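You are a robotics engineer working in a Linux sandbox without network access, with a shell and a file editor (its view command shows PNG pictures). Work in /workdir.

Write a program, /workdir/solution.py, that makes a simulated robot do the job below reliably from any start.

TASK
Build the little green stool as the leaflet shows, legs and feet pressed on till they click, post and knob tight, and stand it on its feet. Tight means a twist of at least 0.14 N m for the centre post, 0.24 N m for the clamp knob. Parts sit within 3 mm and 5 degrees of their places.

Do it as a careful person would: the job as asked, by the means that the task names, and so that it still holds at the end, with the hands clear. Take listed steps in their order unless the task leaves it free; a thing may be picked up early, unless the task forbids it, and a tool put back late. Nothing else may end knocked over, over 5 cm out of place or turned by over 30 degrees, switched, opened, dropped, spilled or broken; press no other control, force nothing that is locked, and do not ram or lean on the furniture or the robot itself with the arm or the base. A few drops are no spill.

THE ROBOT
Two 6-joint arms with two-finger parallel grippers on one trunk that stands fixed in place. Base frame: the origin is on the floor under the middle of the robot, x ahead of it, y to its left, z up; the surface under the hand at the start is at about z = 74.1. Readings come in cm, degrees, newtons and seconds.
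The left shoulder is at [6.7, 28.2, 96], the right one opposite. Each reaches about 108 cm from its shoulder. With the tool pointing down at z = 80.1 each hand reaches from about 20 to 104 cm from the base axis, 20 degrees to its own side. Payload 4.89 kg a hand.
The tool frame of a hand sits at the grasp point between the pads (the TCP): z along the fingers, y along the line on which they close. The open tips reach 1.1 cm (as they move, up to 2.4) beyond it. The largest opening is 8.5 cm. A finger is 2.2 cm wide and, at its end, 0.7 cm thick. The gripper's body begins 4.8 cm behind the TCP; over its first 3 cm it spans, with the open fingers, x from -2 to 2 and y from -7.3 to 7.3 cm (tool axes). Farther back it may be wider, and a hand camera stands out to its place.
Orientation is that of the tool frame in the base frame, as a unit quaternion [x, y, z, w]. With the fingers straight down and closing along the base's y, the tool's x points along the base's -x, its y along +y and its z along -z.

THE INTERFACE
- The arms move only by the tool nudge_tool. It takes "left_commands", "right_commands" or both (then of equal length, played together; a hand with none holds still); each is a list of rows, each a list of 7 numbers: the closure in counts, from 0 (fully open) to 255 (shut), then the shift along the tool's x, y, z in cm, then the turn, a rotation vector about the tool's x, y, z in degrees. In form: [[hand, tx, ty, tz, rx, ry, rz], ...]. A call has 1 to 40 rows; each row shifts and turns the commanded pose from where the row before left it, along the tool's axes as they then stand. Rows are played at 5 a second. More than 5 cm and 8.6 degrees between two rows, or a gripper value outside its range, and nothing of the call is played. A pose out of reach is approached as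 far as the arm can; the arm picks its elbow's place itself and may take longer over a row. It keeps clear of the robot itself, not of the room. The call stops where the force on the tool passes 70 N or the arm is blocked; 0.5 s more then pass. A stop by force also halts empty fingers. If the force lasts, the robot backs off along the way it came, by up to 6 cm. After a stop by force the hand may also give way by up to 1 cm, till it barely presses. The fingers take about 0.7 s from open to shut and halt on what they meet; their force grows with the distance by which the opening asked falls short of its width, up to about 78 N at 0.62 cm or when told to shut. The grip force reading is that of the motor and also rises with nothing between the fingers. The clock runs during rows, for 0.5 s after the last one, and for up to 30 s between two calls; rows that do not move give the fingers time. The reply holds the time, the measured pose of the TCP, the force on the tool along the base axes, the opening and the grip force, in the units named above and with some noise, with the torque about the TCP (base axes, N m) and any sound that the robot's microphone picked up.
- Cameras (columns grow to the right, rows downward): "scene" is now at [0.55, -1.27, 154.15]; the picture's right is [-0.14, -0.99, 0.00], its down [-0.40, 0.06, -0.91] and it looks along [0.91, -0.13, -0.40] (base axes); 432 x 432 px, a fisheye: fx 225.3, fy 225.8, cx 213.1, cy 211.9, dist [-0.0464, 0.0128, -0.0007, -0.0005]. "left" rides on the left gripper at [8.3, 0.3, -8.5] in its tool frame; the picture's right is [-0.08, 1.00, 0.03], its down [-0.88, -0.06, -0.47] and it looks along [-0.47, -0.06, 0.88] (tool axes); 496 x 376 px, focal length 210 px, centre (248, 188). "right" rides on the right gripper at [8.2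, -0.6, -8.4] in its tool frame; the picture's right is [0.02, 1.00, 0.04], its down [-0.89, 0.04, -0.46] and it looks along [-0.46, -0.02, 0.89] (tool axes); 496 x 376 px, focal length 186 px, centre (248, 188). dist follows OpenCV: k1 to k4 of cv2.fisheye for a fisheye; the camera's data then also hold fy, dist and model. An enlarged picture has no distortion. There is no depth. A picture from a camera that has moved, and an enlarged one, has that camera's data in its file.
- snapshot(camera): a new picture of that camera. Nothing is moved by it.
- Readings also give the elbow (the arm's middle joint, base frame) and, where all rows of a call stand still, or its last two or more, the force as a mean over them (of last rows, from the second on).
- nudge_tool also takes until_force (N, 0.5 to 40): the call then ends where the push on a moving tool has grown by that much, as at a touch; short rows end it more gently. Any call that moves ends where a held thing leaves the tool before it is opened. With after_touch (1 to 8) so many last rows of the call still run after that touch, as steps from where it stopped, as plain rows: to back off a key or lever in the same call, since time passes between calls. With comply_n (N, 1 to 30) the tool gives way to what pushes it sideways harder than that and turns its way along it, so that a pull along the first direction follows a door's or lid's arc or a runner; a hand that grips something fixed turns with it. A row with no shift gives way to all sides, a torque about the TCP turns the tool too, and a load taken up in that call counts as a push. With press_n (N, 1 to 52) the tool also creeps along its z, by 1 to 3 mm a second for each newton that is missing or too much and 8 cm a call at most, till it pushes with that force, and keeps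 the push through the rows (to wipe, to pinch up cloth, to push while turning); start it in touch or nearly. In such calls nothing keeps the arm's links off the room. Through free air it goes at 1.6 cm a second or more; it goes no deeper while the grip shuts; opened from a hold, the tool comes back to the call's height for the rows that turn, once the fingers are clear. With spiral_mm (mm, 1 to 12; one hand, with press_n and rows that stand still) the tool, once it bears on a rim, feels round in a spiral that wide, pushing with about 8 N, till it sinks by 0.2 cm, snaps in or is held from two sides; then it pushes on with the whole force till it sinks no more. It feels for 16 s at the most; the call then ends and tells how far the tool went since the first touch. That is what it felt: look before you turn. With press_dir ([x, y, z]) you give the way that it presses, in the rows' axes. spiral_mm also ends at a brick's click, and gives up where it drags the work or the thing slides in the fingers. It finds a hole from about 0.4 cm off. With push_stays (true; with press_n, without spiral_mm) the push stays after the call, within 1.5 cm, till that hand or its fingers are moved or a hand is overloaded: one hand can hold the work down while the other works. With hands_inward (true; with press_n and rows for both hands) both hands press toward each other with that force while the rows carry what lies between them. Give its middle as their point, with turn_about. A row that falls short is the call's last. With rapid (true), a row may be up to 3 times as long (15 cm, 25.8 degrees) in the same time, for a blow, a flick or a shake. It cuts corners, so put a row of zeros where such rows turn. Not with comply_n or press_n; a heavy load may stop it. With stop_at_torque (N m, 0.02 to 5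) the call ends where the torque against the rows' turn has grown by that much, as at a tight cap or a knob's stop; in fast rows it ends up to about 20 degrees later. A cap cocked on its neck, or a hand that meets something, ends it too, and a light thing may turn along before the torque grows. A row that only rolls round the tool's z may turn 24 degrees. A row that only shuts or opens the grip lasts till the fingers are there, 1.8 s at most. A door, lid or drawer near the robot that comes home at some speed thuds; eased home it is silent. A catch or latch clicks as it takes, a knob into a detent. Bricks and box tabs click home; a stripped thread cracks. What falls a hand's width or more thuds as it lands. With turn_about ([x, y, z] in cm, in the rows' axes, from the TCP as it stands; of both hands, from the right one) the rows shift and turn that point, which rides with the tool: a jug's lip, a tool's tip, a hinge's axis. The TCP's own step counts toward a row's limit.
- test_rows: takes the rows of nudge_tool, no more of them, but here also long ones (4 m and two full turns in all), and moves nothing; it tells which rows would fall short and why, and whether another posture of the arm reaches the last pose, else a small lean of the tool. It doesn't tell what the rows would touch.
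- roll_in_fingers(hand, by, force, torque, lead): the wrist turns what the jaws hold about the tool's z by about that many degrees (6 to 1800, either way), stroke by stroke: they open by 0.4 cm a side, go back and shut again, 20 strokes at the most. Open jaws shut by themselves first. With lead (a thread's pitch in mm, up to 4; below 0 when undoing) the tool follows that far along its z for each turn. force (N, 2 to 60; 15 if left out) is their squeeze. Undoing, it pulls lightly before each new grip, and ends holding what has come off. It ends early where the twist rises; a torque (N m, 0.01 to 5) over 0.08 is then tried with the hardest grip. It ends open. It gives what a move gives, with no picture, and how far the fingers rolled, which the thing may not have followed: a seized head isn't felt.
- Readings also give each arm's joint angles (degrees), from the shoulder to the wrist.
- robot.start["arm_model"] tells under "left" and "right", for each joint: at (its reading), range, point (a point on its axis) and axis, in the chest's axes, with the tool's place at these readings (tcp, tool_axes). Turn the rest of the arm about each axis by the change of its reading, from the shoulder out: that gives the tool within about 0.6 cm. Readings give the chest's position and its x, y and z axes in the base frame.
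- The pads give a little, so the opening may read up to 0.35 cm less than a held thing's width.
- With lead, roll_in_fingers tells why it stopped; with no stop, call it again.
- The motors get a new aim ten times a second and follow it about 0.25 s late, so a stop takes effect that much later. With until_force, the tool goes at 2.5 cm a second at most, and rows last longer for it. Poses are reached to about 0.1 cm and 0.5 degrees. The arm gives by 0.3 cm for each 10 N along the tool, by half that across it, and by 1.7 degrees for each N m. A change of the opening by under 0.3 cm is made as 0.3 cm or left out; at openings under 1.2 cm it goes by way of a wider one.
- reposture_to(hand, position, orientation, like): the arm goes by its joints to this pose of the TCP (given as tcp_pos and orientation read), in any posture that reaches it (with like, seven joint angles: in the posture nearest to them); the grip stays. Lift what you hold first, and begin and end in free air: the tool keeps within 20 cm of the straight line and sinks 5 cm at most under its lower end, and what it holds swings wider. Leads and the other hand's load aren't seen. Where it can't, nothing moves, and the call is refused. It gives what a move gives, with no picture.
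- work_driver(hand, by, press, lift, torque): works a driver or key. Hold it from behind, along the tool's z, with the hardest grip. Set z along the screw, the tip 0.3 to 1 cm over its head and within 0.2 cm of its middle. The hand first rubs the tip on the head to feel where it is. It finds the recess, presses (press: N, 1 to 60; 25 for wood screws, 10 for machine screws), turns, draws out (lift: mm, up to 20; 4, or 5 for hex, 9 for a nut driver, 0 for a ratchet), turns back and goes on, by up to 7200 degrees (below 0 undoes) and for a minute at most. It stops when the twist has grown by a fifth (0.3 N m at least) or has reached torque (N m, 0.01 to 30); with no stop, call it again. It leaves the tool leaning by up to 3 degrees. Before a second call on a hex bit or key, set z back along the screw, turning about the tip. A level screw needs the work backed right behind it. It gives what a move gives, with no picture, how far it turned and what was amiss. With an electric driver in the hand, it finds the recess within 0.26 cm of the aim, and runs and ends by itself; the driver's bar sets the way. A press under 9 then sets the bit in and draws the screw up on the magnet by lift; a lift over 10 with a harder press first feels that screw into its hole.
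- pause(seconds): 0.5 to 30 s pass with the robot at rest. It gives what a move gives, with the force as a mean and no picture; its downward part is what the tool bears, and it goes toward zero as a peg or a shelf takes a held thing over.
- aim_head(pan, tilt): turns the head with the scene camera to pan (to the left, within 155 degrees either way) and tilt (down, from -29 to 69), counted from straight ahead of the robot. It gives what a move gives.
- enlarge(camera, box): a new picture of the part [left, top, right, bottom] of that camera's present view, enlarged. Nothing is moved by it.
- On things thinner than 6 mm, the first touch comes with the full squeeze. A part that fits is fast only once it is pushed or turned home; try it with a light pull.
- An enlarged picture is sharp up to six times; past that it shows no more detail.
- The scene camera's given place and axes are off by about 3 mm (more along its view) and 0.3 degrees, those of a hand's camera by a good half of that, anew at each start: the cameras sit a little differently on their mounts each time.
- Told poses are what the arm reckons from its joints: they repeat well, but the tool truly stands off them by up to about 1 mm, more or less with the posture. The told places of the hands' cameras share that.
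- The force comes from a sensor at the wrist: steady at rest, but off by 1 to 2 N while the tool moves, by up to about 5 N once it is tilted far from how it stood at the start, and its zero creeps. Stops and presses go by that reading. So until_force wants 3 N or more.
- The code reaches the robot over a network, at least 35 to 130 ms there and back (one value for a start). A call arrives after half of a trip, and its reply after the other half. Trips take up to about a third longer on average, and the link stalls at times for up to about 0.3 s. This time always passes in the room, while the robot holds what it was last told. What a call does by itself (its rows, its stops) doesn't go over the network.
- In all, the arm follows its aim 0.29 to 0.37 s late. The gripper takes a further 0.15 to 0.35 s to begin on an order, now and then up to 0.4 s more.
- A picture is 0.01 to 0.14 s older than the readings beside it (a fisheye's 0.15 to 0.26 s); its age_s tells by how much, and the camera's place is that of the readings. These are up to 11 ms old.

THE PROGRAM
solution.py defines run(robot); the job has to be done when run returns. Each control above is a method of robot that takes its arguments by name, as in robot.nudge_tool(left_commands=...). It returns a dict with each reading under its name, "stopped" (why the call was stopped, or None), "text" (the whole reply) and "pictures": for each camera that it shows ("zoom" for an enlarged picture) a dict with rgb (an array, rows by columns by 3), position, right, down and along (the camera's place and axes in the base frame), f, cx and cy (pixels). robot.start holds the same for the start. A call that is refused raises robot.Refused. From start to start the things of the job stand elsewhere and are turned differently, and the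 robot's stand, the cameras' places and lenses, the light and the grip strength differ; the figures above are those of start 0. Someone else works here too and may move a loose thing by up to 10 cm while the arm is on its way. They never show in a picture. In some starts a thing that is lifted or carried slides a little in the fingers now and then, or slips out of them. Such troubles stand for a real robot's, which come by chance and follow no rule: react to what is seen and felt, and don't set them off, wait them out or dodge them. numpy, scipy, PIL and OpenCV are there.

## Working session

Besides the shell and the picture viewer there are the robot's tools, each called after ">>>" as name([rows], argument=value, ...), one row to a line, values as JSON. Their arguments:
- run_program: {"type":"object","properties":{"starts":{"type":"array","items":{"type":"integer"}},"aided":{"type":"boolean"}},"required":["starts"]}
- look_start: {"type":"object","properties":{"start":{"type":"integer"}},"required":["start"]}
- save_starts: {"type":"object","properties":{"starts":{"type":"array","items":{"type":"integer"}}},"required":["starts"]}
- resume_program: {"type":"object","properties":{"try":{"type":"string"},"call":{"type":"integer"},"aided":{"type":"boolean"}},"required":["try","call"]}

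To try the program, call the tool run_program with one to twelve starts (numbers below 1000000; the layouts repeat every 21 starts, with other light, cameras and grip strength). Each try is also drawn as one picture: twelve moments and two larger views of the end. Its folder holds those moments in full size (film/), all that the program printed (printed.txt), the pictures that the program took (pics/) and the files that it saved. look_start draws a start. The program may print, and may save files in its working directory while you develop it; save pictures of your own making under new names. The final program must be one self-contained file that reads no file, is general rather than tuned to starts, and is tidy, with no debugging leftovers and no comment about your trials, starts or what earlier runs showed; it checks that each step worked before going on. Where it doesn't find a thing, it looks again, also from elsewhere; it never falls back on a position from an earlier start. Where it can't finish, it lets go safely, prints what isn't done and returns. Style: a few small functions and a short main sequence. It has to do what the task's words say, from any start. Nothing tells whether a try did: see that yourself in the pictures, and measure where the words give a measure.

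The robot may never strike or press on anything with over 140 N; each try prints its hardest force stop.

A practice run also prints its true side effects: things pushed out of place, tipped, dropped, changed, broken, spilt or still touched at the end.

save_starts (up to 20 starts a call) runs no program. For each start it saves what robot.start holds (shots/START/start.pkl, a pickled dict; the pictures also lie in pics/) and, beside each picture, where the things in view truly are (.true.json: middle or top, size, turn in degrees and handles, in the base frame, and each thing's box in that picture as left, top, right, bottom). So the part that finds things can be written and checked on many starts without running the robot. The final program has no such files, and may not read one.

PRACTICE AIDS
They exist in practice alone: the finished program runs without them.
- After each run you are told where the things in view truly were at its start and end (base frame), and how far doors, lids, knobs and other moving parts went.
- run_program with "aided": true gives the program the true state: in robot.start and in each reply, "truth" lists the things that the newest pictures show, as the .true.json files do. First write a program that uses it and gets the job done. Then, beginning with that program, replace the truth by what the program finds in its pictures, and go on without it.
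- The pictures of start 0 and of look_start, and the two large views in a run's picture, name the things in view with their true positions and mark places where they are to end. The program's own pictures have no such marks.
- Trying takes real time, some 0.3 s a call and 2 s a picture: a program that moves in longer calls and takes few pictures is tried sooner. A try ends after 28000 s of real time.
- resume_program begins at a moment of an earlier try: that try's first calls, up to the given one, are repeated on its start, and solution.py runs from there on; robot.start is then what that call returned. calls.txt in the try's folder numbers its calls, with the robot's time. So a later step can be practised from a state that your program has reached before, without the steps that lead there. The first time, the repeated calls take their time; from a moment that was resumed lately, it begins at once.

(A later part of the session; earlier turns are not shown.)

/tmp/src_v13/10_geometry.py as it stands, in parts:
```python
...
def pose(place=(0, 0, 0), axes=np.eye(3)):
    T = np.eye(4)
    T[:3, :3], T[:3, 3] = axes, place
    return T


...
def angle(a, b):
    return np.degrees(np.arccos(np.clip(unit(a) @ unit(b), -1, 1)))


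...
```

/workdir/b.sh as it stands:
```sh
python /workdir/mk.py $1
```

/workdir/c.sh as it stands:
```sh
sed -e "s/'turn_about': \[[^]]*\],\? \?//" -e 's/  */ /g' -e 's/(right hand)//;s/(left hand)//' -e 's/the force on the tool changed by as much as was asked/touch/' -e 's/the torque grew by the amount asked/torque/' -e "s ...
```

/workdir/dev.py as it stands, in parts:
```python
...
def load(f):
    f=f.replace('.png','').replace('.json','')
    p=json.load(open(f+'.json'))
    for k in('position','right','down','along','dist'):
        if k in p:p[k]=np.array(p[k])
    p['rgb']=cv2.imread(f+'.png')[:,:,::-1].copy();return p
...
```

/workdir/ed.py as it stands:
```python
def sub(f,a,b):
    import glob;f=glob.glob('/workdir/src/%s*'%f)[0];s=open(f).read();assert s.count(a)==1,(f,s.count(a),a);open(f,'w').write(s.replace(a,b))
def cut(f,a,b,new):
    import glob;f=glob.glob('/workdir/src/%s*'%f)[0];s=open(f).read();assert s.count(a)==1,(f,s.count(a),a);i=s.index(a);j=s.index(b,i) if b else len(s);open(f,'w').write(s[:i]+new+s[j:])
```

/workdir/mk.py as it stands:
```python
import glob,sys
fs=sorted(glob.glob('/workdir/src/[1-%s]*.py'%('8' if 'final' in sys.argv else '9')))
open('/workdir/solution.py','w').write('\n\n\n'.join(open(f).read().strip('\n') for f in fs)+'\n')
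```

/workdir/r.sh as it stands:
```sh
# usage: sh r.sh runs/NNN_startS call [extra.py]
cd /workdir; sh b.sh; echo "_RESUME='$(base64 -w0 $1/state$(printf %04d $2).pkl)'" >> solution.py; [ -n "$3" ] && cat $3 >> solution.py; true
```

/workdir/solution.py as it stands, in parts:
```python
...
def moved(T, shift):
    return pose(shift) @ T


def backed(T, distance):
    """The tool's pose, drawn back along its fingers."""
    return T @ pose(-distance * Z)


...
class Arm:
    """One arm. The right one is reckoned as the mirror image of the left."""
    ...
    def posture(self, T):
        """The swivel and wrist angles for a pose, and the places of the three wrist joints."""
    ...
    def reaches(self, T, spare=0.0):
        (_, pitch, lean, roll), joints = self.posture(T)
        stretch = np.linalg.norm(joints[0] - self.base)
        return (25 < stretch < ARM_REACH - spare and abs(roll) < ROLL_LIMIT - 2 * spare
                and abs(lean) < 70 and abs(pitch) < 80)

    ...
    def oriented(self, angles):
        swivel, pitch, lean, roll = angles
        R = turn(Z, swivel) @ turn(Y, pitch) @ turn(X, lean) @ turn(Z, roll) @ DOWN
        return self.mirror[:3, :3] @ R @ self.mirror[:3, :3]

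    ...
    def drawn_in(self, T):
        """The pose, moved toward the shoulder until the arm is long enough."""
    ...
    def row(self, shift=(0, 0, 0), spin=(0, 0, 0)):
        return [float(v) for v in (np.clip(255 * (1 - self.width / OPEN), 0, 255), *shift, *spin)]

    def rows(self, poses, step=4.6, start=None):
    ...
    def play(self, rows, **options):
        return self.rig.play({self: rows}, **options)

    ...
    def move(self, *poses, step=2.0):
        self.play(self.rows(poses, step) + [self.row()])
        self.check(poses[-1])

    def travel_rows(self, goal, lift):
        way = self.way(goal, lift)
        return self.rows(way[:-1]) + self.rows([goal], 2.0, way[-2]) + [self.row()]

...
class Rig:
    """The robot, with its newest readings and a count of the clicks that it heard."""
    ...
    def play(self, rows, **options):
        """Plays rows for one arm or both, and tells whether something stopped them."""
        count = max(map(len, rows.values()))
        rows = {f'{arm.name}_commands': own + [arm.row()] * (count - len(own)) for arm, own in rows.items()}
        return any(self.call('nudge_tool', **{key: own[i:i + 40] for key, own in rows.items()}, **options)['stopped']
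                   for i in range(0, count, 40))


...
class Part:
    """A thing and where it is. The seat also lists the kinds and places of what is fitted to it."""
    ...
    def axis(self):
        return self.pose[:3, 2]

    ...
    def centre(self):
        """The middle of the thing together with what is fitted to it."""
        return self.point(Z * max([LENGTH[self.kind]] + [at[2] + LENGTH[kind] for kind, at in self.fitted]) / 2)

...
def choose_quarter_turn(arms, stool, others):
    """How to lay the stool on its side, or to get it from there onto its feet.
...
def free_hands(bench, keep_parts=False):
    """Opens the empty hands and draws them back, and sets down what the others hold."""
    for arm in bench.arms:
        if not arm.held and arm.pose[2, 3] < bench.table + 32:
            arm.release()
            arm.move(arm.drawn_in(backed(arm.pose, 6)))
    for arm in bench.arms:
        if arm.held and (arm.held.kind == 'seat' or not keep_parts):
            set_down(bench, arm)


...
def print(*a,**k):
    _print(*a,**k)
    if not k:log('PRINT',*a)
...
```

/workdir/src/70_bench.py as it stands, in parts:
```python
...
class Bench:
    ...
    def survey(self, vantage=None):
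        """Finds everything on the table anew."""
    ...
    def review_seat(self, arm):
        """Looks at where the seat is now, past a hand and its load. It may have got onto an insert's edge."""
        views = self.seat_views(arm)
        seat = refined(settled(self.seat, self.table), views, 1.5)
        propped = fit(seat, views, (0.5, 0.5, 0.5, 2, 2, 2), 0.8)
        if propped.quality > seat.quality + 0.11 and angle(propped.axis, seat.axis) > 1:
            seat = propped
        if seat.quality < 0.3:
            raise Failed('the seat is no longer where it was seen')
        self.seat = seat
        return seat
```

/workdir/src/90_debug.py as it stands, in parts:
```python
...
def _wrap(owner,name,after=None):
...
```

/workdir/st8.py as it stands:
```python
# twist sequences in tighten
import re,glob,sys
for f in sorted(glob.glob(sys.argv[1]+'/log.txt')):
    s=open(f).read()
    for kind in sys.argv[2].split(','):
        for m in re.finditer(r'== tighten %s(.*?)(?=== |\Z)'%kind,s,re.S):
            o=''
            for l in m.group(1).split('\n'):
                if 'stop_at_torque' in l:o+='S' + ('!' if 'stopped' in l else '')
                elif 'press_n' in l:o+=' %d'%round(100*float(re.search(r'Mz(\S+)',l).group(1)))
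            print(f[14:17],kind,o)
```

>>> resume_program(try="060_start148", call=144, aided=true)

```text
start 148: the program ran to its end; ended at 1130 s after 545 calls; force stops 0; side effects: none; picture: runs/067_start148/film.png
truly, at the start (base frame, cm): stool seat middle [82.2, -6.9, 76.0], turned -79.0 degrees; cross brace middle [92.9, -42.0, 75.9], turned 1.0 degrees; centre post middle [81.4, 5.9, 75.5], turned 101.0 degrees; stool leg middle [71.1, 25.8, 76.5], turned -47.0 degrees; stool leg middle [71.1, 18.6, 76.5], turned -34.0 degrees; stool leg middle [91.0, 39.1, 75.7], turned 57.0 degrees; stool leg middle [99.0, 30.7, 75.7], turned -103.0 degrees; clamp knob middle [73.6, -46.5, 75.9], turned -45.0 degrees; rubber foot middle [75.5, 15.7, 76.1], turned 19.0 degrees; rubber foot middle [70.0, -35.3, 76.0], turned 121.0 degrees; rubber foot middle [95.7, -25.0, 75.3], turned -21.0 degrees; rubber foot middle [65.4, -46.3, 75.9], turned 44.0 degrees; stool leg insert middle [81.0, 21.1, 75.7], turned -77.0 degrees; stool brace insert middle [79.6, -37.1, 74.8], turned -86.0 degrees
truly, at the end (base frame, cm): stool seat middle [81.9, -8.6, 87.9], turned 3.0 degrees; cross brace middle [81.9, -8.5, 80.5], turned -177.0 degrees; centre post middle [81.9, -8.6, 83.4], turned -71.0 degrees; stool leg middle [90.0, -2.1, 82.1], turned -67.0 degrees; stool leg middle [90.7, -14.0, 82.1], turned -98.0 degrees; stool leg middle [73.9, -15.0, 82.1], turned 7.0 degrees; stool leg middle [73.2, -3.2, 82.1], turned 101.0 degrees; clamp knob middle [81.9, -8.6, 79.1], turned -42.0 degrees; rubber foot middle [73.9, -15.0, 75.3], turned 164.0 degrees; rubber foot middle [90.0, -2.1, 75.3], turned 157.0 degrees; rubber foot middle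 [73.2, -3.2, 75.3], turned -156.0 degrees; rubber foot middle [90.7, -14.0, 75.3], turned -44.0 degrees
Mishap: the right hand did not get to its place.
Mishap: the right hand did not get to its place.
Mishap: the right hand did not get to its place.
Mishap: the right hand did not get to its place.
Mishap: the right hand did not get to its place.
Mishap: the right hand did not get to its place.
Mishap: the right hand did not get to its place.
Mishap: the right hand did not get to its place.
Mishap: the right hand did not get to its place.
Not done: see that the stool stands.
```

```bash
cd /workdir && grep -h 'SEAT\|PRINT\|GRASP.*seat' runs/067_start148/log.txt | sh c.sh; python st8.py 'runs/067*' knob
```

```text
SEAT seat [ 74.59 -11.12 76.42] ax[-0.03 0.03 1. ] q0.87 ERR[-0.01 0.18 0.02] tilt2/2 yaw-0.1 free q0.87 tilt2.5
GRASP right seat [ 74.41 -10.89 82.96] [ 0.03 -0.03 -1. ] w5.8 held [-0. 0. 8.38]
GRASP right seat [ 74.41 -10.89 82.96] [ 0.03 -0.03 -1. ] w5.8 held [-0. 0. 8.38]
GRASP right seat [ 74.35 -11.05 82.94] [ 0.03 -0.03 -1. ] w5.8 held [-0. 0. 8.38]
SEAT seat [74.1 -7.87 75.96] ax[-0.02 0.01 1. ] q0.82 ERR[-0. 0.13 -0.04] tilt1/0 yaw0.2 free q0.82 tilt1.1
GRASP right seat [73.99 -7.82 82.51] [ 0.02 -0.01 -1. ] w5.8 held [ 0. -0. 8.38]
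GRASP right seat [73.99 -7.82 82.51] [ 0.02 -0.01 -1. ] w5.8 held [ 0. -0. 8.38]
GRASP right seat [73.67 -7.99 82.5 ] [ 0.02 -0.01 -1. ] w5.8 held [-0. 0. 8.38]
SEAT seat [74.02 -7.79 76.09] ax[-0.02 0.01 1. ] q0.82 ERR[-0.08 0.21 0.09] tilt1/0 yaw0.1 free q0.82 tilt1.4
GRASP right seat [73.88 -7.71 82.63] [ 0.02 -0.01 -1. ] w5.8 held [0. 0. 8.38]
GRASP right seat [73.88 -7.71 82.63] [ 0.02 -0.01 -1. ] w5.8 held [0. 0. 8.38]
GRASP right seat [73.82 -7.69 82.62] [ 0.02 -0.01 -1. ] w5.8 held [-0. 0. 8.38]
SEAT seat [74.05 -8.03 76.03] ax[-0. 0. 1.] q0.60 ERR[-0.05 0.07 0.03] tilt0/0 yaw-0.4 free q0.65 tilt0.4
SEAT seat [74.01 -7.9 76.1 ] ax[-0.03 -0. 1. ] q0.77 ERR[-0.09 0.1 0.1 ] tilt1/0 yaw-0.3 free q0.77 tilt1.5
SEAT seat [73.32 -8.19 76.01] ax[0. 0. 1.] q0.66 ERR[0.02 0.01 0.01] tilt0/0 yaw0.2 free q0.78 tilt0.4
SEAT seat [73.45 -8.08 76.02] ax[-0. -0. 1.] q0.68 ERR[0.05 0.12 0.02] tilt0/0 yaw-0.2 free q0.77 tilt0.6
SEAT seat [73.45 -8.1 76.03] ax[0. 0. 1.] q0.75 ERR[-0.05 0.1 0.03] tilt0/0 yaw-0.3 free q0.85 tilt0.6
SEAT seat [73.46 -8.15 76.02] ax[-0. -0. 1.] q0.76 ERR[-0.04 0.05 0.02] tilt0/0 yaw0.2 free q0.84 tilt0.4
SEAT seat [73.43 -8.1 76.03] ax[0. 0. 1.] q0.75 ERR[-0.07 0.1 0.03] tilt0/0 yaw-0.2 free q0.88 tilt0.6
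SEAT seat [73.68 -8.14 76.05] ax[-0. -0. 1.] q0.68 ERR[0.18 0.06 0.05] tilt0/0 yaw0.0 free q0.70 tilt2.0
SEAT seat [ 80.52 -15.26 83.22] ax[-0.06 0.99 -0.09] q0.64 ERR[0.02 0.24 0.02] tilt95/96 yaw0.5 free q0.68 tilt95.4
PRINT Mishap: the right hand did not get to its place.
PRINT Mishap: the right hand did not get to its place.
PRINT Mishap: the right hand did not get to its place.
PRINT Mishap: the right hand did not get to its place.
PRINT Mishap: the right hand did not get to its place.
PRINT Mishap: the right hand did not get to its place.
PRINT Mishap: the right hand did not get to its place.
PRINT Mishap: the right hand did not get to its place.
PRINT Mishap: the right hand did not get to its place.
PRINT Not done: see that the stool stands.
148 knob SSSSSS! 15 21 19 29 32 32 37 33 39 41 42 46
```

```bash
cd /workdir && python - <<'E'
from ed import *
sub('70','''        if propped.quality > seat.quality + 0.11 and angle(propped.axis, seat.axis) > 1:
''','''        raised = propped.pose[2, 3] > seat.pose[2, 3] + 0.16 and angle(propped.axis, seat.axis) > 1.6
        if raised and propped.quality > seat.quality + 0.15:
''')
E
awk '/== quarter_turn/{n++} n>=2' runs/067_start148/log.txt | sh c.sh 330 | head -24
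```

```text
== quarter_turn real 1053
 #509 t1075 L13 [47.98, 32.92, 119.94] F[-0.2, 1.7, 0.7] Mz-0.02 op8.53/0 q7=-6
 #510 t1079 R14 [78.6, -14.69, 96.77] F[0.0, -1.8, -0.4] Mz0.12 op4.84/0 q7=7
SEAT seat [ 80.52 -15.26 83.22] ax[-0.06 0.99 -0.09] q0.64 ERR[0.02 0.24 0.02] tilt95/96 yaw0.5 free q0.68 tilt95.4
 #513 t1082 {until_force: 6} R11 [80.52, -15.21, 92.12] F[-0.3, -1.6, -0.2] Mz0.11 op4.84/0 q7=6
 #514 t1084 R1 [80.52, -15.18, 92.09] F[-0.4, -0.2, -0.1] Mz0.13 op2.48/32 q7=6
 #515 t1088 R16 [82.76, -22.57, 97.18] F[-0.2, -1.9, -11.0] Mz0.11 op2.44/32 q7=-2
 #516 t1091 {until_force: 7} R14 [82.82, -22.58, 95.05] F[1.7, -2.8, -8.3] Mz0.09 op2.44/31 q7=-2 stopped in row 14 : touch
 #517 t1093 {press_n: 6} R8 [82.55, -17.75, 95.86] F[1.7, -4.9, 0.6] Mz0.17 op2.44/31 q7=0
 #518 t1096 {press_n: 6} R8 [82.23, -12.82, 95.57] F[0.3, -3.6, -4.3] Mz0.07 op2.44/32 q7=4
 #519 t1098 {press_n: 6} R8 [82.02, -8.06, 94.32] F[-1.0, -3.8, -6.7] Mz-0.04 op2.44/32 q7=11
 #520 t1100 R1 [82.06, -8.05, 94.35] F[0.5, -1.3, -1.1] Mz0.07 op4.32/0 q7=11
 #521 t1102 R8 [81.68, -3.79, 91.73] F[0.6, -3.7, -5.2] Mz0.1 op4.36/1 q7=17
 #522 t1104 R1 [81.69, -3.75, 91.65] F[2.0, -1.1, -2.6] Mz0.06 op6.68/1 q7=17
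 #523 t1106 R7 [81.48, -0.13, 88.77] F[0.0, -2.7, -0.6] Mz0.15 op6.64/0 q7=22
 #524 t1107 R1 [81.48, -0.14, 88.78] F[-0.1, -2.8, -0.6] Mz0.17 op8.53/0 q7=22
 #525 t1109 R8 [80.82, 0.88, 89.29] F[1.0, -3.1, -0.7] Mz0.05 op8.53/0 q7=24 right hand out of reach, approached as far as the arm can: row 3 (row 3: the arm would meet the robots body; short by 0.7 cm and 0.0 degrees)
PRINT Mishap: the right hand did not get to its place.
== free_hands real 1118
 #526 t1110 R1 [80.83, 0.87, 89.29] F[0.9, -3.2, -0.8] Mz0.07 op8.53/0 q7=24
 #527 t1110 R5 [80.83, 0.87, 89.29] F[0.9, -3.0, -0.7] Mz0.06 op8.53/0 q7=24 right hand out of reach, approached as far as the arm can: row 1 (row 1: the arm would meet the robots body; short by 1.5 cm and 0.0 degrees)
PRINT Mishap: the right hand did not get to its place.
== free_hands real 1120
 #528 t1111 R1 [80.83, 0.87, 89.29] F[0.9, -2.9, -0.6] Mz0.05 op8.53/0 q7=24
```

View /workdir/runs/067_start148/film.png

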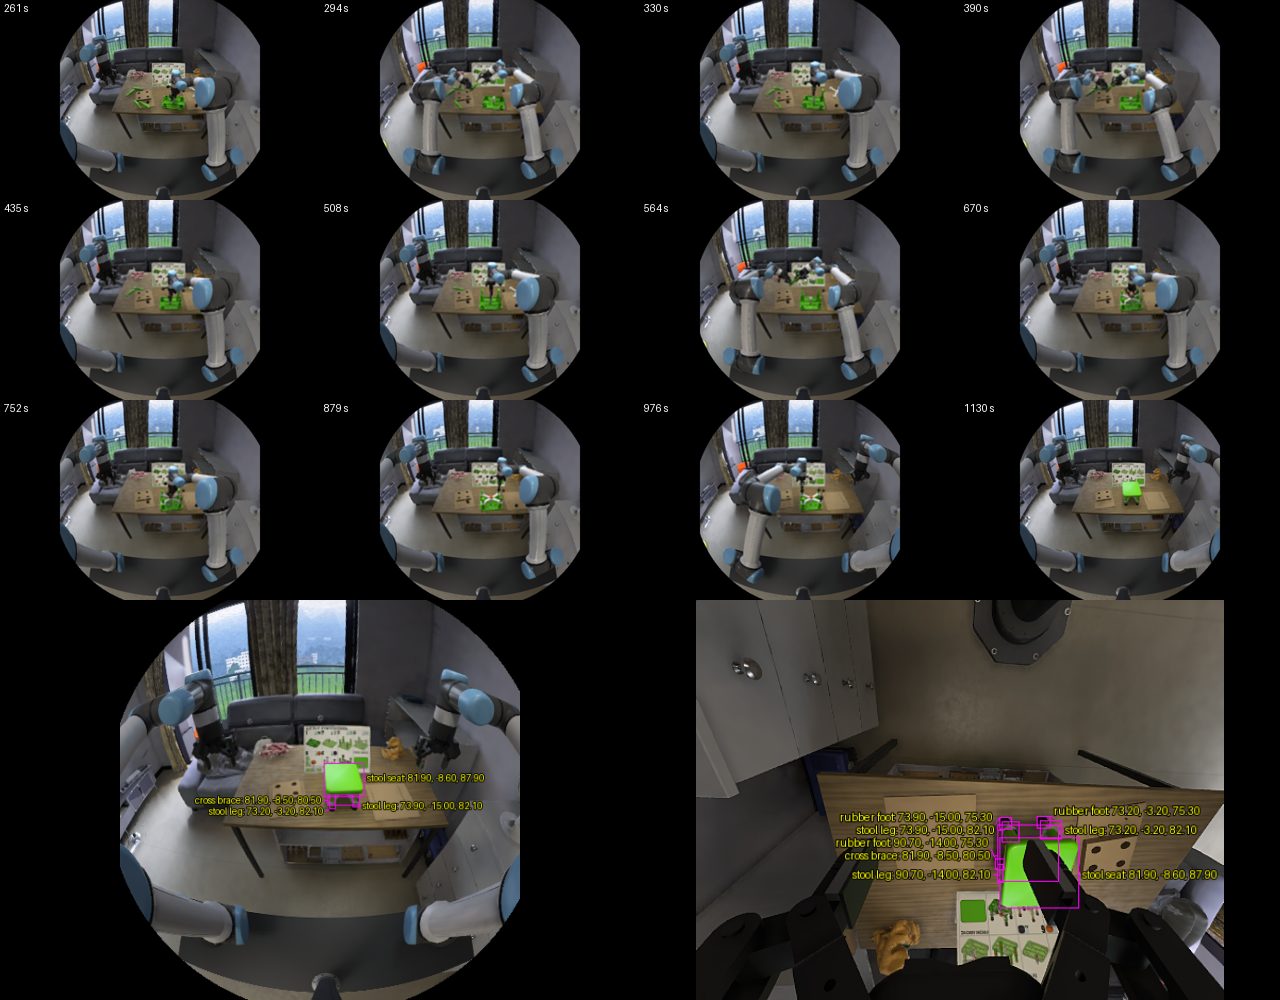

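```bash
cd /workdir && grep -l "robot.\?s body" runs/0[3-6]*/log.txt; sh b.sh final; cat >> solution.py <<'E'

def run(robot):
    np.set_printoptions(precision=1,suppress=True,linewidth=200)
    rig=Rig(robot);arm=rig.right;T=arm.pose
    print(rig.state['text'][:1500]);print(arm.posture(T))
    def ok(G):
        r=robot.test_rows(right_commands=arm.rows([G],4.0));return r['text'].split('\n')[0][:150]
    for d in (X,-X,Y,-Y,Z,-Z):print(d,ok(moved(T,5*d)))
    a=arm.posture(T)[0];last=T[:3,3]-24.2*T[:3,2]
    for i in (1,2,3):
        for s in (-12,12):
            R=arm.oriented(a+s*np.eye(4)[i]);print(i,s,ok(pose(last+24.2*R[:,2],R)))
E
```

```text
runs/067_start148/log.txt
```

>>> resume_program(try="067_start148", call=670)

```text
start 148: the program ran to its end; ended at 1111 s after 12 calls; force stops 0; side effects: none; picture: runs/068_start148/film.png
truly, at the start (base frame, cm): stool seat middle [82.2, -6.9, 76.0], turned -79.0 degrees; cross brace middle [92.9, -42.0, 75.9], turned 1.0 degrees; centre post middle [81.4, 5.9, 75.5], turned 101.0 degrees; stool leg middle [71.1, 25.8, 76.5], turned -47.0 degrees; stool leg middle [71.1, 18.6, 76.5], turned -34.0 degrees; stool leg middle [91.0, 39.1, 75.7], turned 57.0 degrees; stool leg middle [99.0, 30.7, 75.7], turned -103.0 degrees; clamp knob middle [73.6, -46.5, 75.9], turned -45.0 degrees; rubber foot middle [75.5, 15.7, 76.1], turned 19.0 degrees; rubber foot middle [70.0, -35.3, 76.0], turned 121.0 degrees; rubber foot middle [95.7, -25.0, 75.3], turned -21.0 degrees; rubber foot middle [65.4, -46.3, 75.9], turned 44.0 degrees; stool leg insert middle [81.0, 21.1, 75.7], turned -77.0 degrees; stool brace insert middle [79.6, -37.1, 74.8], turned -86.0 degrees
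truly, at the end (base frame, cm): stool seat middle [81.9, -8.6, 87.9], turned 3.0 degrees; cross brace middle [81.9, -8.5, 80.5], turned -177.0 degrees; centre post middle [81.9, -8.6, 83.4], turned -71.0 degrees; stool leg middle [90.0, -2.1, 82.1], turned -67.0 degrees; stool leg middle [90.7, -14.0, 82.1], turned -98.0 degrees; stool leg middle [73.9, -15.0, 82.1], turned 7.0 degrees; stool leg middle [73.2, -3.2, 82.1], turned 101.0 degrees; clamp knob middle [81.9, -8.6, 79.1], turned -42.0 degrees; rubber foot middle [73.9, -15.0, 75.3], turned 164.0 degrees; rubber foot middle [90.0, -2.1, 75.3], turned 157.0 degrees; rubber foot middle [73.2, -3.2, 75.3], turned -156.0 degrees; rubber foot middle [90.7, -14.0, 75.3], turned -44.0 degrees; stool leg insert middle [81.0, 21.1, 75.7], turned -77.0 degrees; stool leaflet middle [114.5, -7.4, 87.5], turned -89.0 degrees; stool brace insert middle [79.6, -37.1, 74.8], turned -86.0 degrees
t: 1109.5
left_tcp_pos: [47.99, 32.93, 119.94]
left_orientation: [-0.001, 1.0, 0.0, 0.003]
left_contact_force: [1.0, 1.4, 0.4]
left_mean force: [0.59, 1.39, 0.49]
left_moment: [-0.2, 0.15, -0.02]
left_opening: 8.53
left_gripper_force: 0.0
left_joint angles: [-6.0, -10.9, 0.0, 91.5, 81.0, 89.9, -5.9]
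left_elbow: [-1.9, 40.48, 137.71]
right_tcp_pos: [80.82, 0.87, 89.29]
right_orientation: [-0.138, 0.823, -0.514, 0.197]
right_contact_force: [0.9, -3.2, -0.8]
right_mean force: [0.94, -2.93, -0.78]
right_moment: [0.09, 0.06, 0.07]
right_opening: 8.53
right_gripper_force: 0.0
right_joint angles: [35.6, 70.2, 0.0, 33.9, 92.2, 156.3, 24.4]
right_elbow: [38.09, -18.09, 110.42]
right joints allow a turn about the tool's z of: [0.0, -100.0]
chest position: [-0.0, 0.01, 95.99]
chest axes: [[1.0, 0.0, 0.0], [0.0, 1.0, 0.0], [0.0, 0.0, 1.0]]
head pan, tilt: [-0.1, 42.0]
(array([-35.6,  11.8,  66.3,  24.4]), array([[ 69.4,   3.4, 100.9],
       [ 61.6,  14.3, 100.9],
       [ 69.5,  20. ,  98.8]]))
[1. 0. 0.] every row is in reach
[-1. -0. -0.] right hand would fall short: row 1, 2 (row 1: the arm would meet the robot's body; short by 2.5 cm and 0.0 degrees; no clear posture reaches the last 
[0. 1. 0.] right hand would fall short: row 1, 2 (row 1: the arm would meet the robot's body; short by 2.5 cm and 0.0 degrees; no clear posture reaches the last 
[-0. -1. -0.] every row is in reach
[0. 0. 1.] every row is in reach
[-0. -0. -1.] every row is in reach
1 -12 every row is in reach
1 12 every row is in reach
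2 -12 every row is in reach
2 12 right hand would fall short: row 1, 2 (row 1: the arm would meet the robot's body; short by 2.5 cm and 6.0 degrees; another posture of the arm reaches
3 -12 every row is in reach
3 12 right hand would fall short: row 1 (row 1: the arm would meet the robot's body; short by 0.0 cm and 12.0 degrees; no clear posture reaches the last po
```

```bash
cd /workdir && sh b.sh final; cat >> solution.py <<'E'

def run(robot):
    import re
    np.set_printoptions(precision=1,suppress=True,linewidth=200)
    rig=Rig(robot)
    rig.right.move(moved(rig.right.pose,25*Z))
    for arm in (rig.right,rig.left):
        last=np.array([82,28.6*arm.side,118])
        def P(*a):
            R=arm.oriented([0,*a]);return pose(last+24.2*R[:,2],R)
        arm.play(arm.travel_rows(P(0,0,0),lambda a,T:max(110-T[2,3],0)))
        for pitch in (-60,0,50):
            for s in (1,-1):
                o=[]
                for roll in range(-150,151,50):
                    way=[P(pitch,0,0),P(pitch,0,roll/2),P(pitch,0,roll)]
                    r=robot.test_rows(**{arm.name+'_commands':[arm.row((B[:3,3]-A[:3,3])@A[:3,:3],Rotation.from_matrix(A[:3,:3].T@B[:3,:3]).as_rotvec(degrees=True)) for A,B in itertools.pairwise([arm.pose]+way+[P(pitch,s*l,roll) for l in range(20,76,5)])]})['text']
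                    m=re.search(r'\(row (\d+): (.{25})',r);o.append(f'{20+5*(int(m.group(1))-4)}{"b" if "meet" in m.group(2) else "?"}' if m else '-')
                print(arm.name,pitch,s,*o)
        arm.play(arm.travel_rows(arm.rest,lambda a,T:0))
E
```

```text
(no output)
```

>>> resume_program(try="067_start148", call=670)

```text
start 148: the program crashed; ended at 1113 s after 1 calls; force stops 0; side effects: none; picture: runs/069_start148/film.png
truly, at the start (base frame, cm): stool seat middle [82.2, -6.9, 76.0], turned -79.0 degrees; cross brace middle [92.9, -42.0, 75.9], turned 1.0 degrees; centre post middle [81.4, 5.9, 75.5], turned 101.0 degrees; stool leg middle [71.1, 25.8, 76.5], turned -47.0 degrees; stool leg middle [71.1, 18.6, 76.5], turned -34.0 degrees; stool leg middle [91.0, 39.1, 75.7], turned 57.0 degrees; stool leg middle [99.0, 30.7, 75.7], turned -103.0 degrees; clamp knob middle [73.6, -46.5, 75.9], turned -45.0 degrees; rubber foot middle [75.5, 15.7, 76.1], turned 19.0 degrees; rubber foot middle [70.0, -35.3, 76.0], turned 121.0 degrees; rubber foot middle [95.7, -25.0, 75.3], turned -21.0 degrees; rubber foot middle [65.4, -46.3, 75.9], turned 44.0 degrees; stool leg insert middle [81.0, 21.1, 75.7], turned -77.0 degrees; stool brace insert middle [79.6, -37.1, 74.8], turned -86.0 degrees
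truly, at the end (base frame, cm): stool seat middle [81.9, -8.6, 87.9], turned 3.0 degrees; cross brace middle [81.9, -8.5, 80.5], turned -177.0 degrees; stool leg middle [73.9, -15.0, 82.1], turned 7.0 degrees; stool leg middle [73.2, -3.2, 82.1], turned 101.0 degrees; rubber foot middle [73.9, -15.0, 75.3], turned 164.0 degrees; rubber foot middle [90.0, -2.1, 75.3], turned 157.0 degrees; stool leg insert middle [81.0, 21.1, 75.7], turned -77.0 degrees; stool leaflet middle [114.5, -7.4, 87.5], turned -89.0 degrees
Traceback (most recent call last):
  File "solution.py", line 1854, in run
    rig.right.move(moved(rig.right.pose,25*Z))
    ~~~~~~~~~~~~~~^^^^^^^^^^^^^^^^^^^^^^^^^^^^
  File "solution.py", line 196, in move
    self.check(poses[-1])
    ~~~~~~~~~~^^^^^^^^^^^
  File "solution.py", line 192, in check
    raise Failed(f'the {self.name} hand did not get to its place')
<run_path>.Failed: the right hand did not get to its place
```

```bash
cd /workdir && sed -i 's/    rig.right.move(moved(rig.right.pose,25\*Z))/    rig.right.move(moved(rig.right.pose,4*Z))/' solution.py
```

```text
(no output)
```

>>> resume_program(try="067_start148", call=670)

```text
start 148: the program ran to its end; ended at 1135 s after 89 calls; force stops 0; side effects: none; picture: runs/070_start148/film.png
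truly, at the start (base frame, cm): stool seat middle [82.2, -6.9, 76.0], turned -79.0 degrees; cross brace middle [92.9, -42.0, 75.9], turned 1.0 degrees; centre post middle [81.4, 5.9, 75.5], turned 101.0 degrees; stool leg middle [71.1, 25.8, 76.5], turned -47.0 degrees; stool leg middle [71.1, 18.6, 76.5], turned -34.0 degrees; stool leg middle [91.0, 39.1, 75.7], turned 57.0 degrees; stool leg middle [99.0, 30.7, 75.7], turned -103.0 degrees; clamp knob middle [73.6, -46.5, 75.9], turned -45.0 degrees; rubber foot middle [75.5, 15.7, 76.1], turned 19.0 degrees; rubber foot middle [70.0, -35.3, 76.0], turned 121.0 degrees; rubber foot middle [95.7, -25.0, 75.3], turned -21.0 degrees; rubber foot middle [65.4, -46.3, 75.9], turned 44.0 degrees; stool leg insert middle [81.0, 21.1, 75.7], turned -77.0 degrees; stool brace insert middle [79.6, -37.1, 74.8], turned -86.0 degrees
truly, at the end (base frame, cm): stool seat middle [81.9, -8.6, 87.9], turned 3.0 degrees; cross brace middle [81.9, -8.5, 80.5], turned -177.0 degrees; stool leg middle [90.7, -14.0, 82.1], turned -98.0 degrees; stool leg middle [73.9, -15.0, 82.1], turned 7.0 degrees; stool leg middle [73.2, -3.2, 82.1], turned 101.0 degrees; rubber foot middle [73.9, -15.0, 75.3], turned 164.0 degrees; rubber foot middle [73.2, -3.2, 75.3], turned -156.0 degrees; rubber foot middle [90.7, -14.0, 75.3], turned -44.0 degrees
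right -60 1 - 60b - - 60b 70b -
right -60 -1 - - - - - - -
right 0 1 65b 60b - - 60b 70b -
right 0 -1 - - - - - - -
right 50 1 70b 65b - - 65b 70b -
right 50 -1 - - - - - - -
left -60 1 - 60b - - 60b 70b -
left -60 -1 - - - - - - -
left 0 1 65b 60b - - 60b 70b -
left 0 -1 - - - - - - -
left 50 1 70b 65b - - 65b 70b -
left 50 -1 - - - - - - -
```

```bash
cd /workdir && python - <<'E'
from ed import *
sub('20','''and abs(lean) < 70 and''','''and -70 < lean < 57 and''')
sub('80','''            arm.move(arm.drawn_in(backed(arm.pose, 6)))
''','''            arm.play(arm.rows([arm.drawn_in(backed(arm.pose, 6))], 2.0))
''')
E
sh b.sh final; cat > t34.py <<'E'
# flip plans over saved states
import glob,pickle,sys,types,time
from solution import *
np.set_printoptions(precision=1,suppress=True)
rig=types.SimpleNamespace(state={})
L,R=Arm(rig,'left',1),Arm(rig,'right',-1);rig.left,rig.right,rig.arms=L,R,(L,R)
for d in sorted(glob.glob(sys.argv[1])):
    for f in sorted(glob.glob(d+'/state*.pkl')):
        s=pickle.load(open(f,'rb'))
        seat=Part(*s['seat'])
        if seat.due or seat.axis[2]<.9:continue
        others=[Part(*p) for p in s['fixed']];o='';t=time.time()
        try:
            for i in range(2):
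                arm,grip,carried,rolled=choose_quarter_turn(rig.arms,seat,others);seat=rolled[-1]
                o+=f' {arm.name[0]}{seat.centre[:2]}'
        except Failed as e:o+=' BAD'
        print(d[14:],o,'%.0fs'%(time.time()-t),end=' | ',flush=True)
E
(python t34.py 'runs/05[56]_*' > /tmp/a.txt &  python t34.py 'runs/05[78]_*' > /tmp/b.txt; wait); cat /tmp/a.txt /tmp/b.txt
```

```text
100  l[81. -8.] l[81. -8.] 1s | 84  r[ 75. -10.] r[ 80. -10.] 1s | 85  l[ 82. -10.] l[82. -9.] 1s | 87  l[ 82. -10.] l[ 83. -10.] 0s | 91  l[ 84. -15.] r[ 85. -14.] 1s | 93  r[ 79. -20.] r[ 79. -20.] 1s | 94  r[ 77. -18.] r[ 77. -18.] 1s | 95  r[80. -0.] r[81. -0.] 1s | 96  r[79. -3.] l[80. -0.] 1s | 97  l[81. -1.] l[82. -1.] 1s | 98  r[82. 12.] r[82. 12.] 1s | 99  r[ 81. -17.] r[ 81. -16.] 1s | 101  r[ 81. -23.] r[ 81. -23.] 0s | 102  l[83. -9.] l[84. -9.] 0s | 104  l[76. -4.] l[76. -4.] 1s | 105  r[74. -9.] r[ 82. -10.] 1s | 106  r[79. -8.] r[82. -8.] 1s | 107  l[79. -8.] l[79. -8.] 1s | 108  l[ 83. -11.] l[ 84. -11.] 1s | 109  r[80. -3.] r[82. -3.] 1s | 111  r[82. -9.] r[84. -8.] 0s | 112  l[ 84. -11.] l[ 84. -11.] 1s | 113  l[82. -0.] l[82. -0.] 0s | 110  l[80.  1.] l[80.  1.] 1s | 114  r[ 76. -20.] r[ 77. -21.] 1s | 115  r[ 77. -18.] r[ 77. -18.] 1s | 116  r[79. -0.] r[79. -0.] 0s | 117  l[81. -0.] l[80. -0.] 1s | 118  l[79. -3.] l[82. -2.] 0s | 119  r[82. 11.] r[82. 12.] 1s | 120  r[ 82. -15.] l[ 82. -15.] 1s | 121  l[82. -8.] l[82. -8.] 1s | 122  r[ 78. -22.] r[ 79. -22.] 1s | 123  r[80. -8.] r[84. -8.] 0s | 124  r[82. -5.] r[86. -4.] 0s | 125  l[76. -4.] l[76. -4.] 1s | 126  r[ 78. -11.] r[ 78. -11.] 1s | 127  r[79. -8.] r[83. -7.] 0s | 128  l[79. -8.] l[79. -8.] 1s | 129  l[ 85. -11.] l[ 86. -11.] 1s | 130  r[80. -4.] r[82. -4.] 1s | 131  l[75. -0.] l[79. -0.] 1s | 132  r[80.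 -8.] r[83. -8.] 0s | 133  l[ 85. -12.] l[ 85. -12.] 1s | 134  l[82. -0.] l[82. -0.] 0s | 135  r[ 78. -19.] r[ 78. -20.] 1s | 136  r[ 78. -19.] r[ 78. -19.] 1s | 
```

```bash
cd /workdir && cat > x_sv.py <<'E'

_wrap(Bench,'__init__',lambda r,b,*a:b.survey())
_rem2=remaining
def remaining(b):return [s for s in _rem2(b) if 'knob' in s[0]]
E
N=$(python - <<'E'
import glob,pickle
for f in sorted(glob.glob('runs/060_start145/state*')):
    if len(pickle.load(open(f,'rb'))['seat'][3])==6:print(int(f[-8:-4]));break
E
); echo $N; sh r.sh runs/060_start145 $N x_sv.py
```

```text
364
```

>>> resume_program(try="059_start145", call=330)

```text
start 145: the program ran to its end; ended at 866 s after 129 calls; force stops 0; side effects: none; picture: runs/071_start145/film.png
truly, at the start (base frame, cm): stool seat middle [87.8, -5.3, 75.9], turned -109.0 degrees; cross brace middle [87.0, -34.5, 75.8], turned -20.0 degrees; centre post middle [75.4, 22.9, 76.1], turned -52.0 degrees; stool leg middle [85.9, 30.2, 82.2], turned 153.0 degrees; stool leg middle [84.0, 35.8, 76.4], turned -177.0 degrees; stool leg middle [105.8, 25.2, 75.6], turned -106.0 degrees; stool leg middle [102.7, 32.6, 81.4], turned -146.0 degrees; clamp knob middle [89.1, 14.6, 75.7], turned 178.0 degrees; rubber foot middle [73.3, -24.9, 75.9], turned 84.0 degrees; rubber foot middle [67.1, -41.1, 75.9], turned 74.0 degrees; rubber foot middle [72.0, -30.1, 75.9], turned 117.0 degrees; rubber foot middle [70.2, -34.9, 75.9], turned 66.0 degrees; stool brace insert middle [80.5, -36.2, 74.7], turned -104.0 degrees; stool leg insert middle [85.5, 25.3, 75.6], turned -89.0 degrees
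truly, at the end (base frame, cm): stool seat middle [79.9, -6.5, 75.9], turned -113.0 degrees; cross brace middle [79.8, -6.6, 83.5], turned 67.0 degrees; centre post middle [79.9, -6.5, 80.6], turned 127.0 degrees; stool leg middle [77.7, 3.8, 81.9], turned -110.0 degrees; stool leg middle [82.2, -16.9, 81.9], turned -19.0 degrees; stool leg middle [70.9, -12.2, 81.9], turned 60.0 degrees; stool leg middle [88.9, -0.9, 81.9], turned -123.0 degrees; clamp knob middle [79.9, -6.5, 85.0], turned -10.0 degrees; rubber foot middle [73.3, -24.9, 75.9], turned 84.0 degrees; rubber foot middle [67.1, -41.1, 75.9], turned 74.0 degrees; rubber foot middle [72.0, -30.1, 75.9], turned 117.0 degrees; rubber foot middle [70.2, -34.9, 75.9], turned 66.0 degrees
The stool is built and stands on its feet.
```

```bash
cd /workdir && grep -v '^  #' runs/071_start145/log.txt | sh c.sh 140 | tail -32
```

```text
SURVEY table 74.04 scale 1.034 
 seat [79.82 -6.53 75.87] ax[0. 0. 1.] q0.75 
 knob [89.08 14.51 75.95] ax[ 0.07 -0. 1. ] q0.55 
 foot [ 70.25 -34.84 76. ] ax[ 0.04 -0.01 1. ] q0.63 
 foot [ 67.23 -40.98 76. ] ax[ 0.1 -0.03 0.99] q0.60 
 foot [ 72.07 -30.02 76.04] ax[0.04 0.01 1. ] q0.60 
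 foot [ 73.38 -24.86 76.05] ax[ 0.02 -0.04 1. ] q0.58
== mount knob real 540
== pick real 540
GRASP left knob [89.2 14.5 77.62] [-0.07 0. -1. ] w5.2 held [-0. -0. 2.6]
SEEN knob [89.02 14.69 75.73] ax[-0.02 0.04 1. ] q0.80 q2 0.82 hole 0.01 -1.00
GRASP left knob [88.99 14.75 77.4 ] [ 0.02 -0.04 -1. ] w5.2 held [-0. 0. 2.6]
LOAD knob [88.99 14.57 79.58] ax[-0.01 0.04 1. ] q0.86 held [-0.12 -0.01 2.67] [ 0.01 0. -1. ]
== set_down real 562
== pick real 574
GRASP right knob [71.01 9.07 76.51] [ 0. -0. -1.] w5.2 held [-0. -0. 2.6]
SEEN knob [70.88 9.04 75.12] ax[-0.02 -0.02 1. ] q0.94 q2 0.93 hole 0.01 -1.00
GRASP right knob [70.84 9.01 76.8 ] [ 0.02 0.02 -1. ] w5.2 held [0. 0. 2.6]
LOAD knob [71.11 9.09 78.86] ax[-0.02 -0.02 1. ] q0.76 held [-0.16 0. 2.76] [-0. -0. -1.]
== line_up real 595
LOAD knob [79.83 -6.42 87.46] ax[0. 0. 1.] q0.92 held [-0.2 0. 2.8] [-0. -0. -1.]
SEAT seat [79.78 -6.59 75.91] ax[0. 0. 1.] q0.62 free q0.68 tilt0.4
HOME [79.98 -6.61 86.95]
FAST True seat [79.73 -6.58 76.65] ax[-0.01 -0. 1. ] q0.62
== tighten knob real 642
== free_hands real 988
== free_hands real 993
PRINT The stool is built and stands on its feet.
```

```bash
cd /workdir && sh b.sh && rm -rf /tmp/src_v14 && cp -r src /tmp/src_v14
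```

```text
(no output)
```

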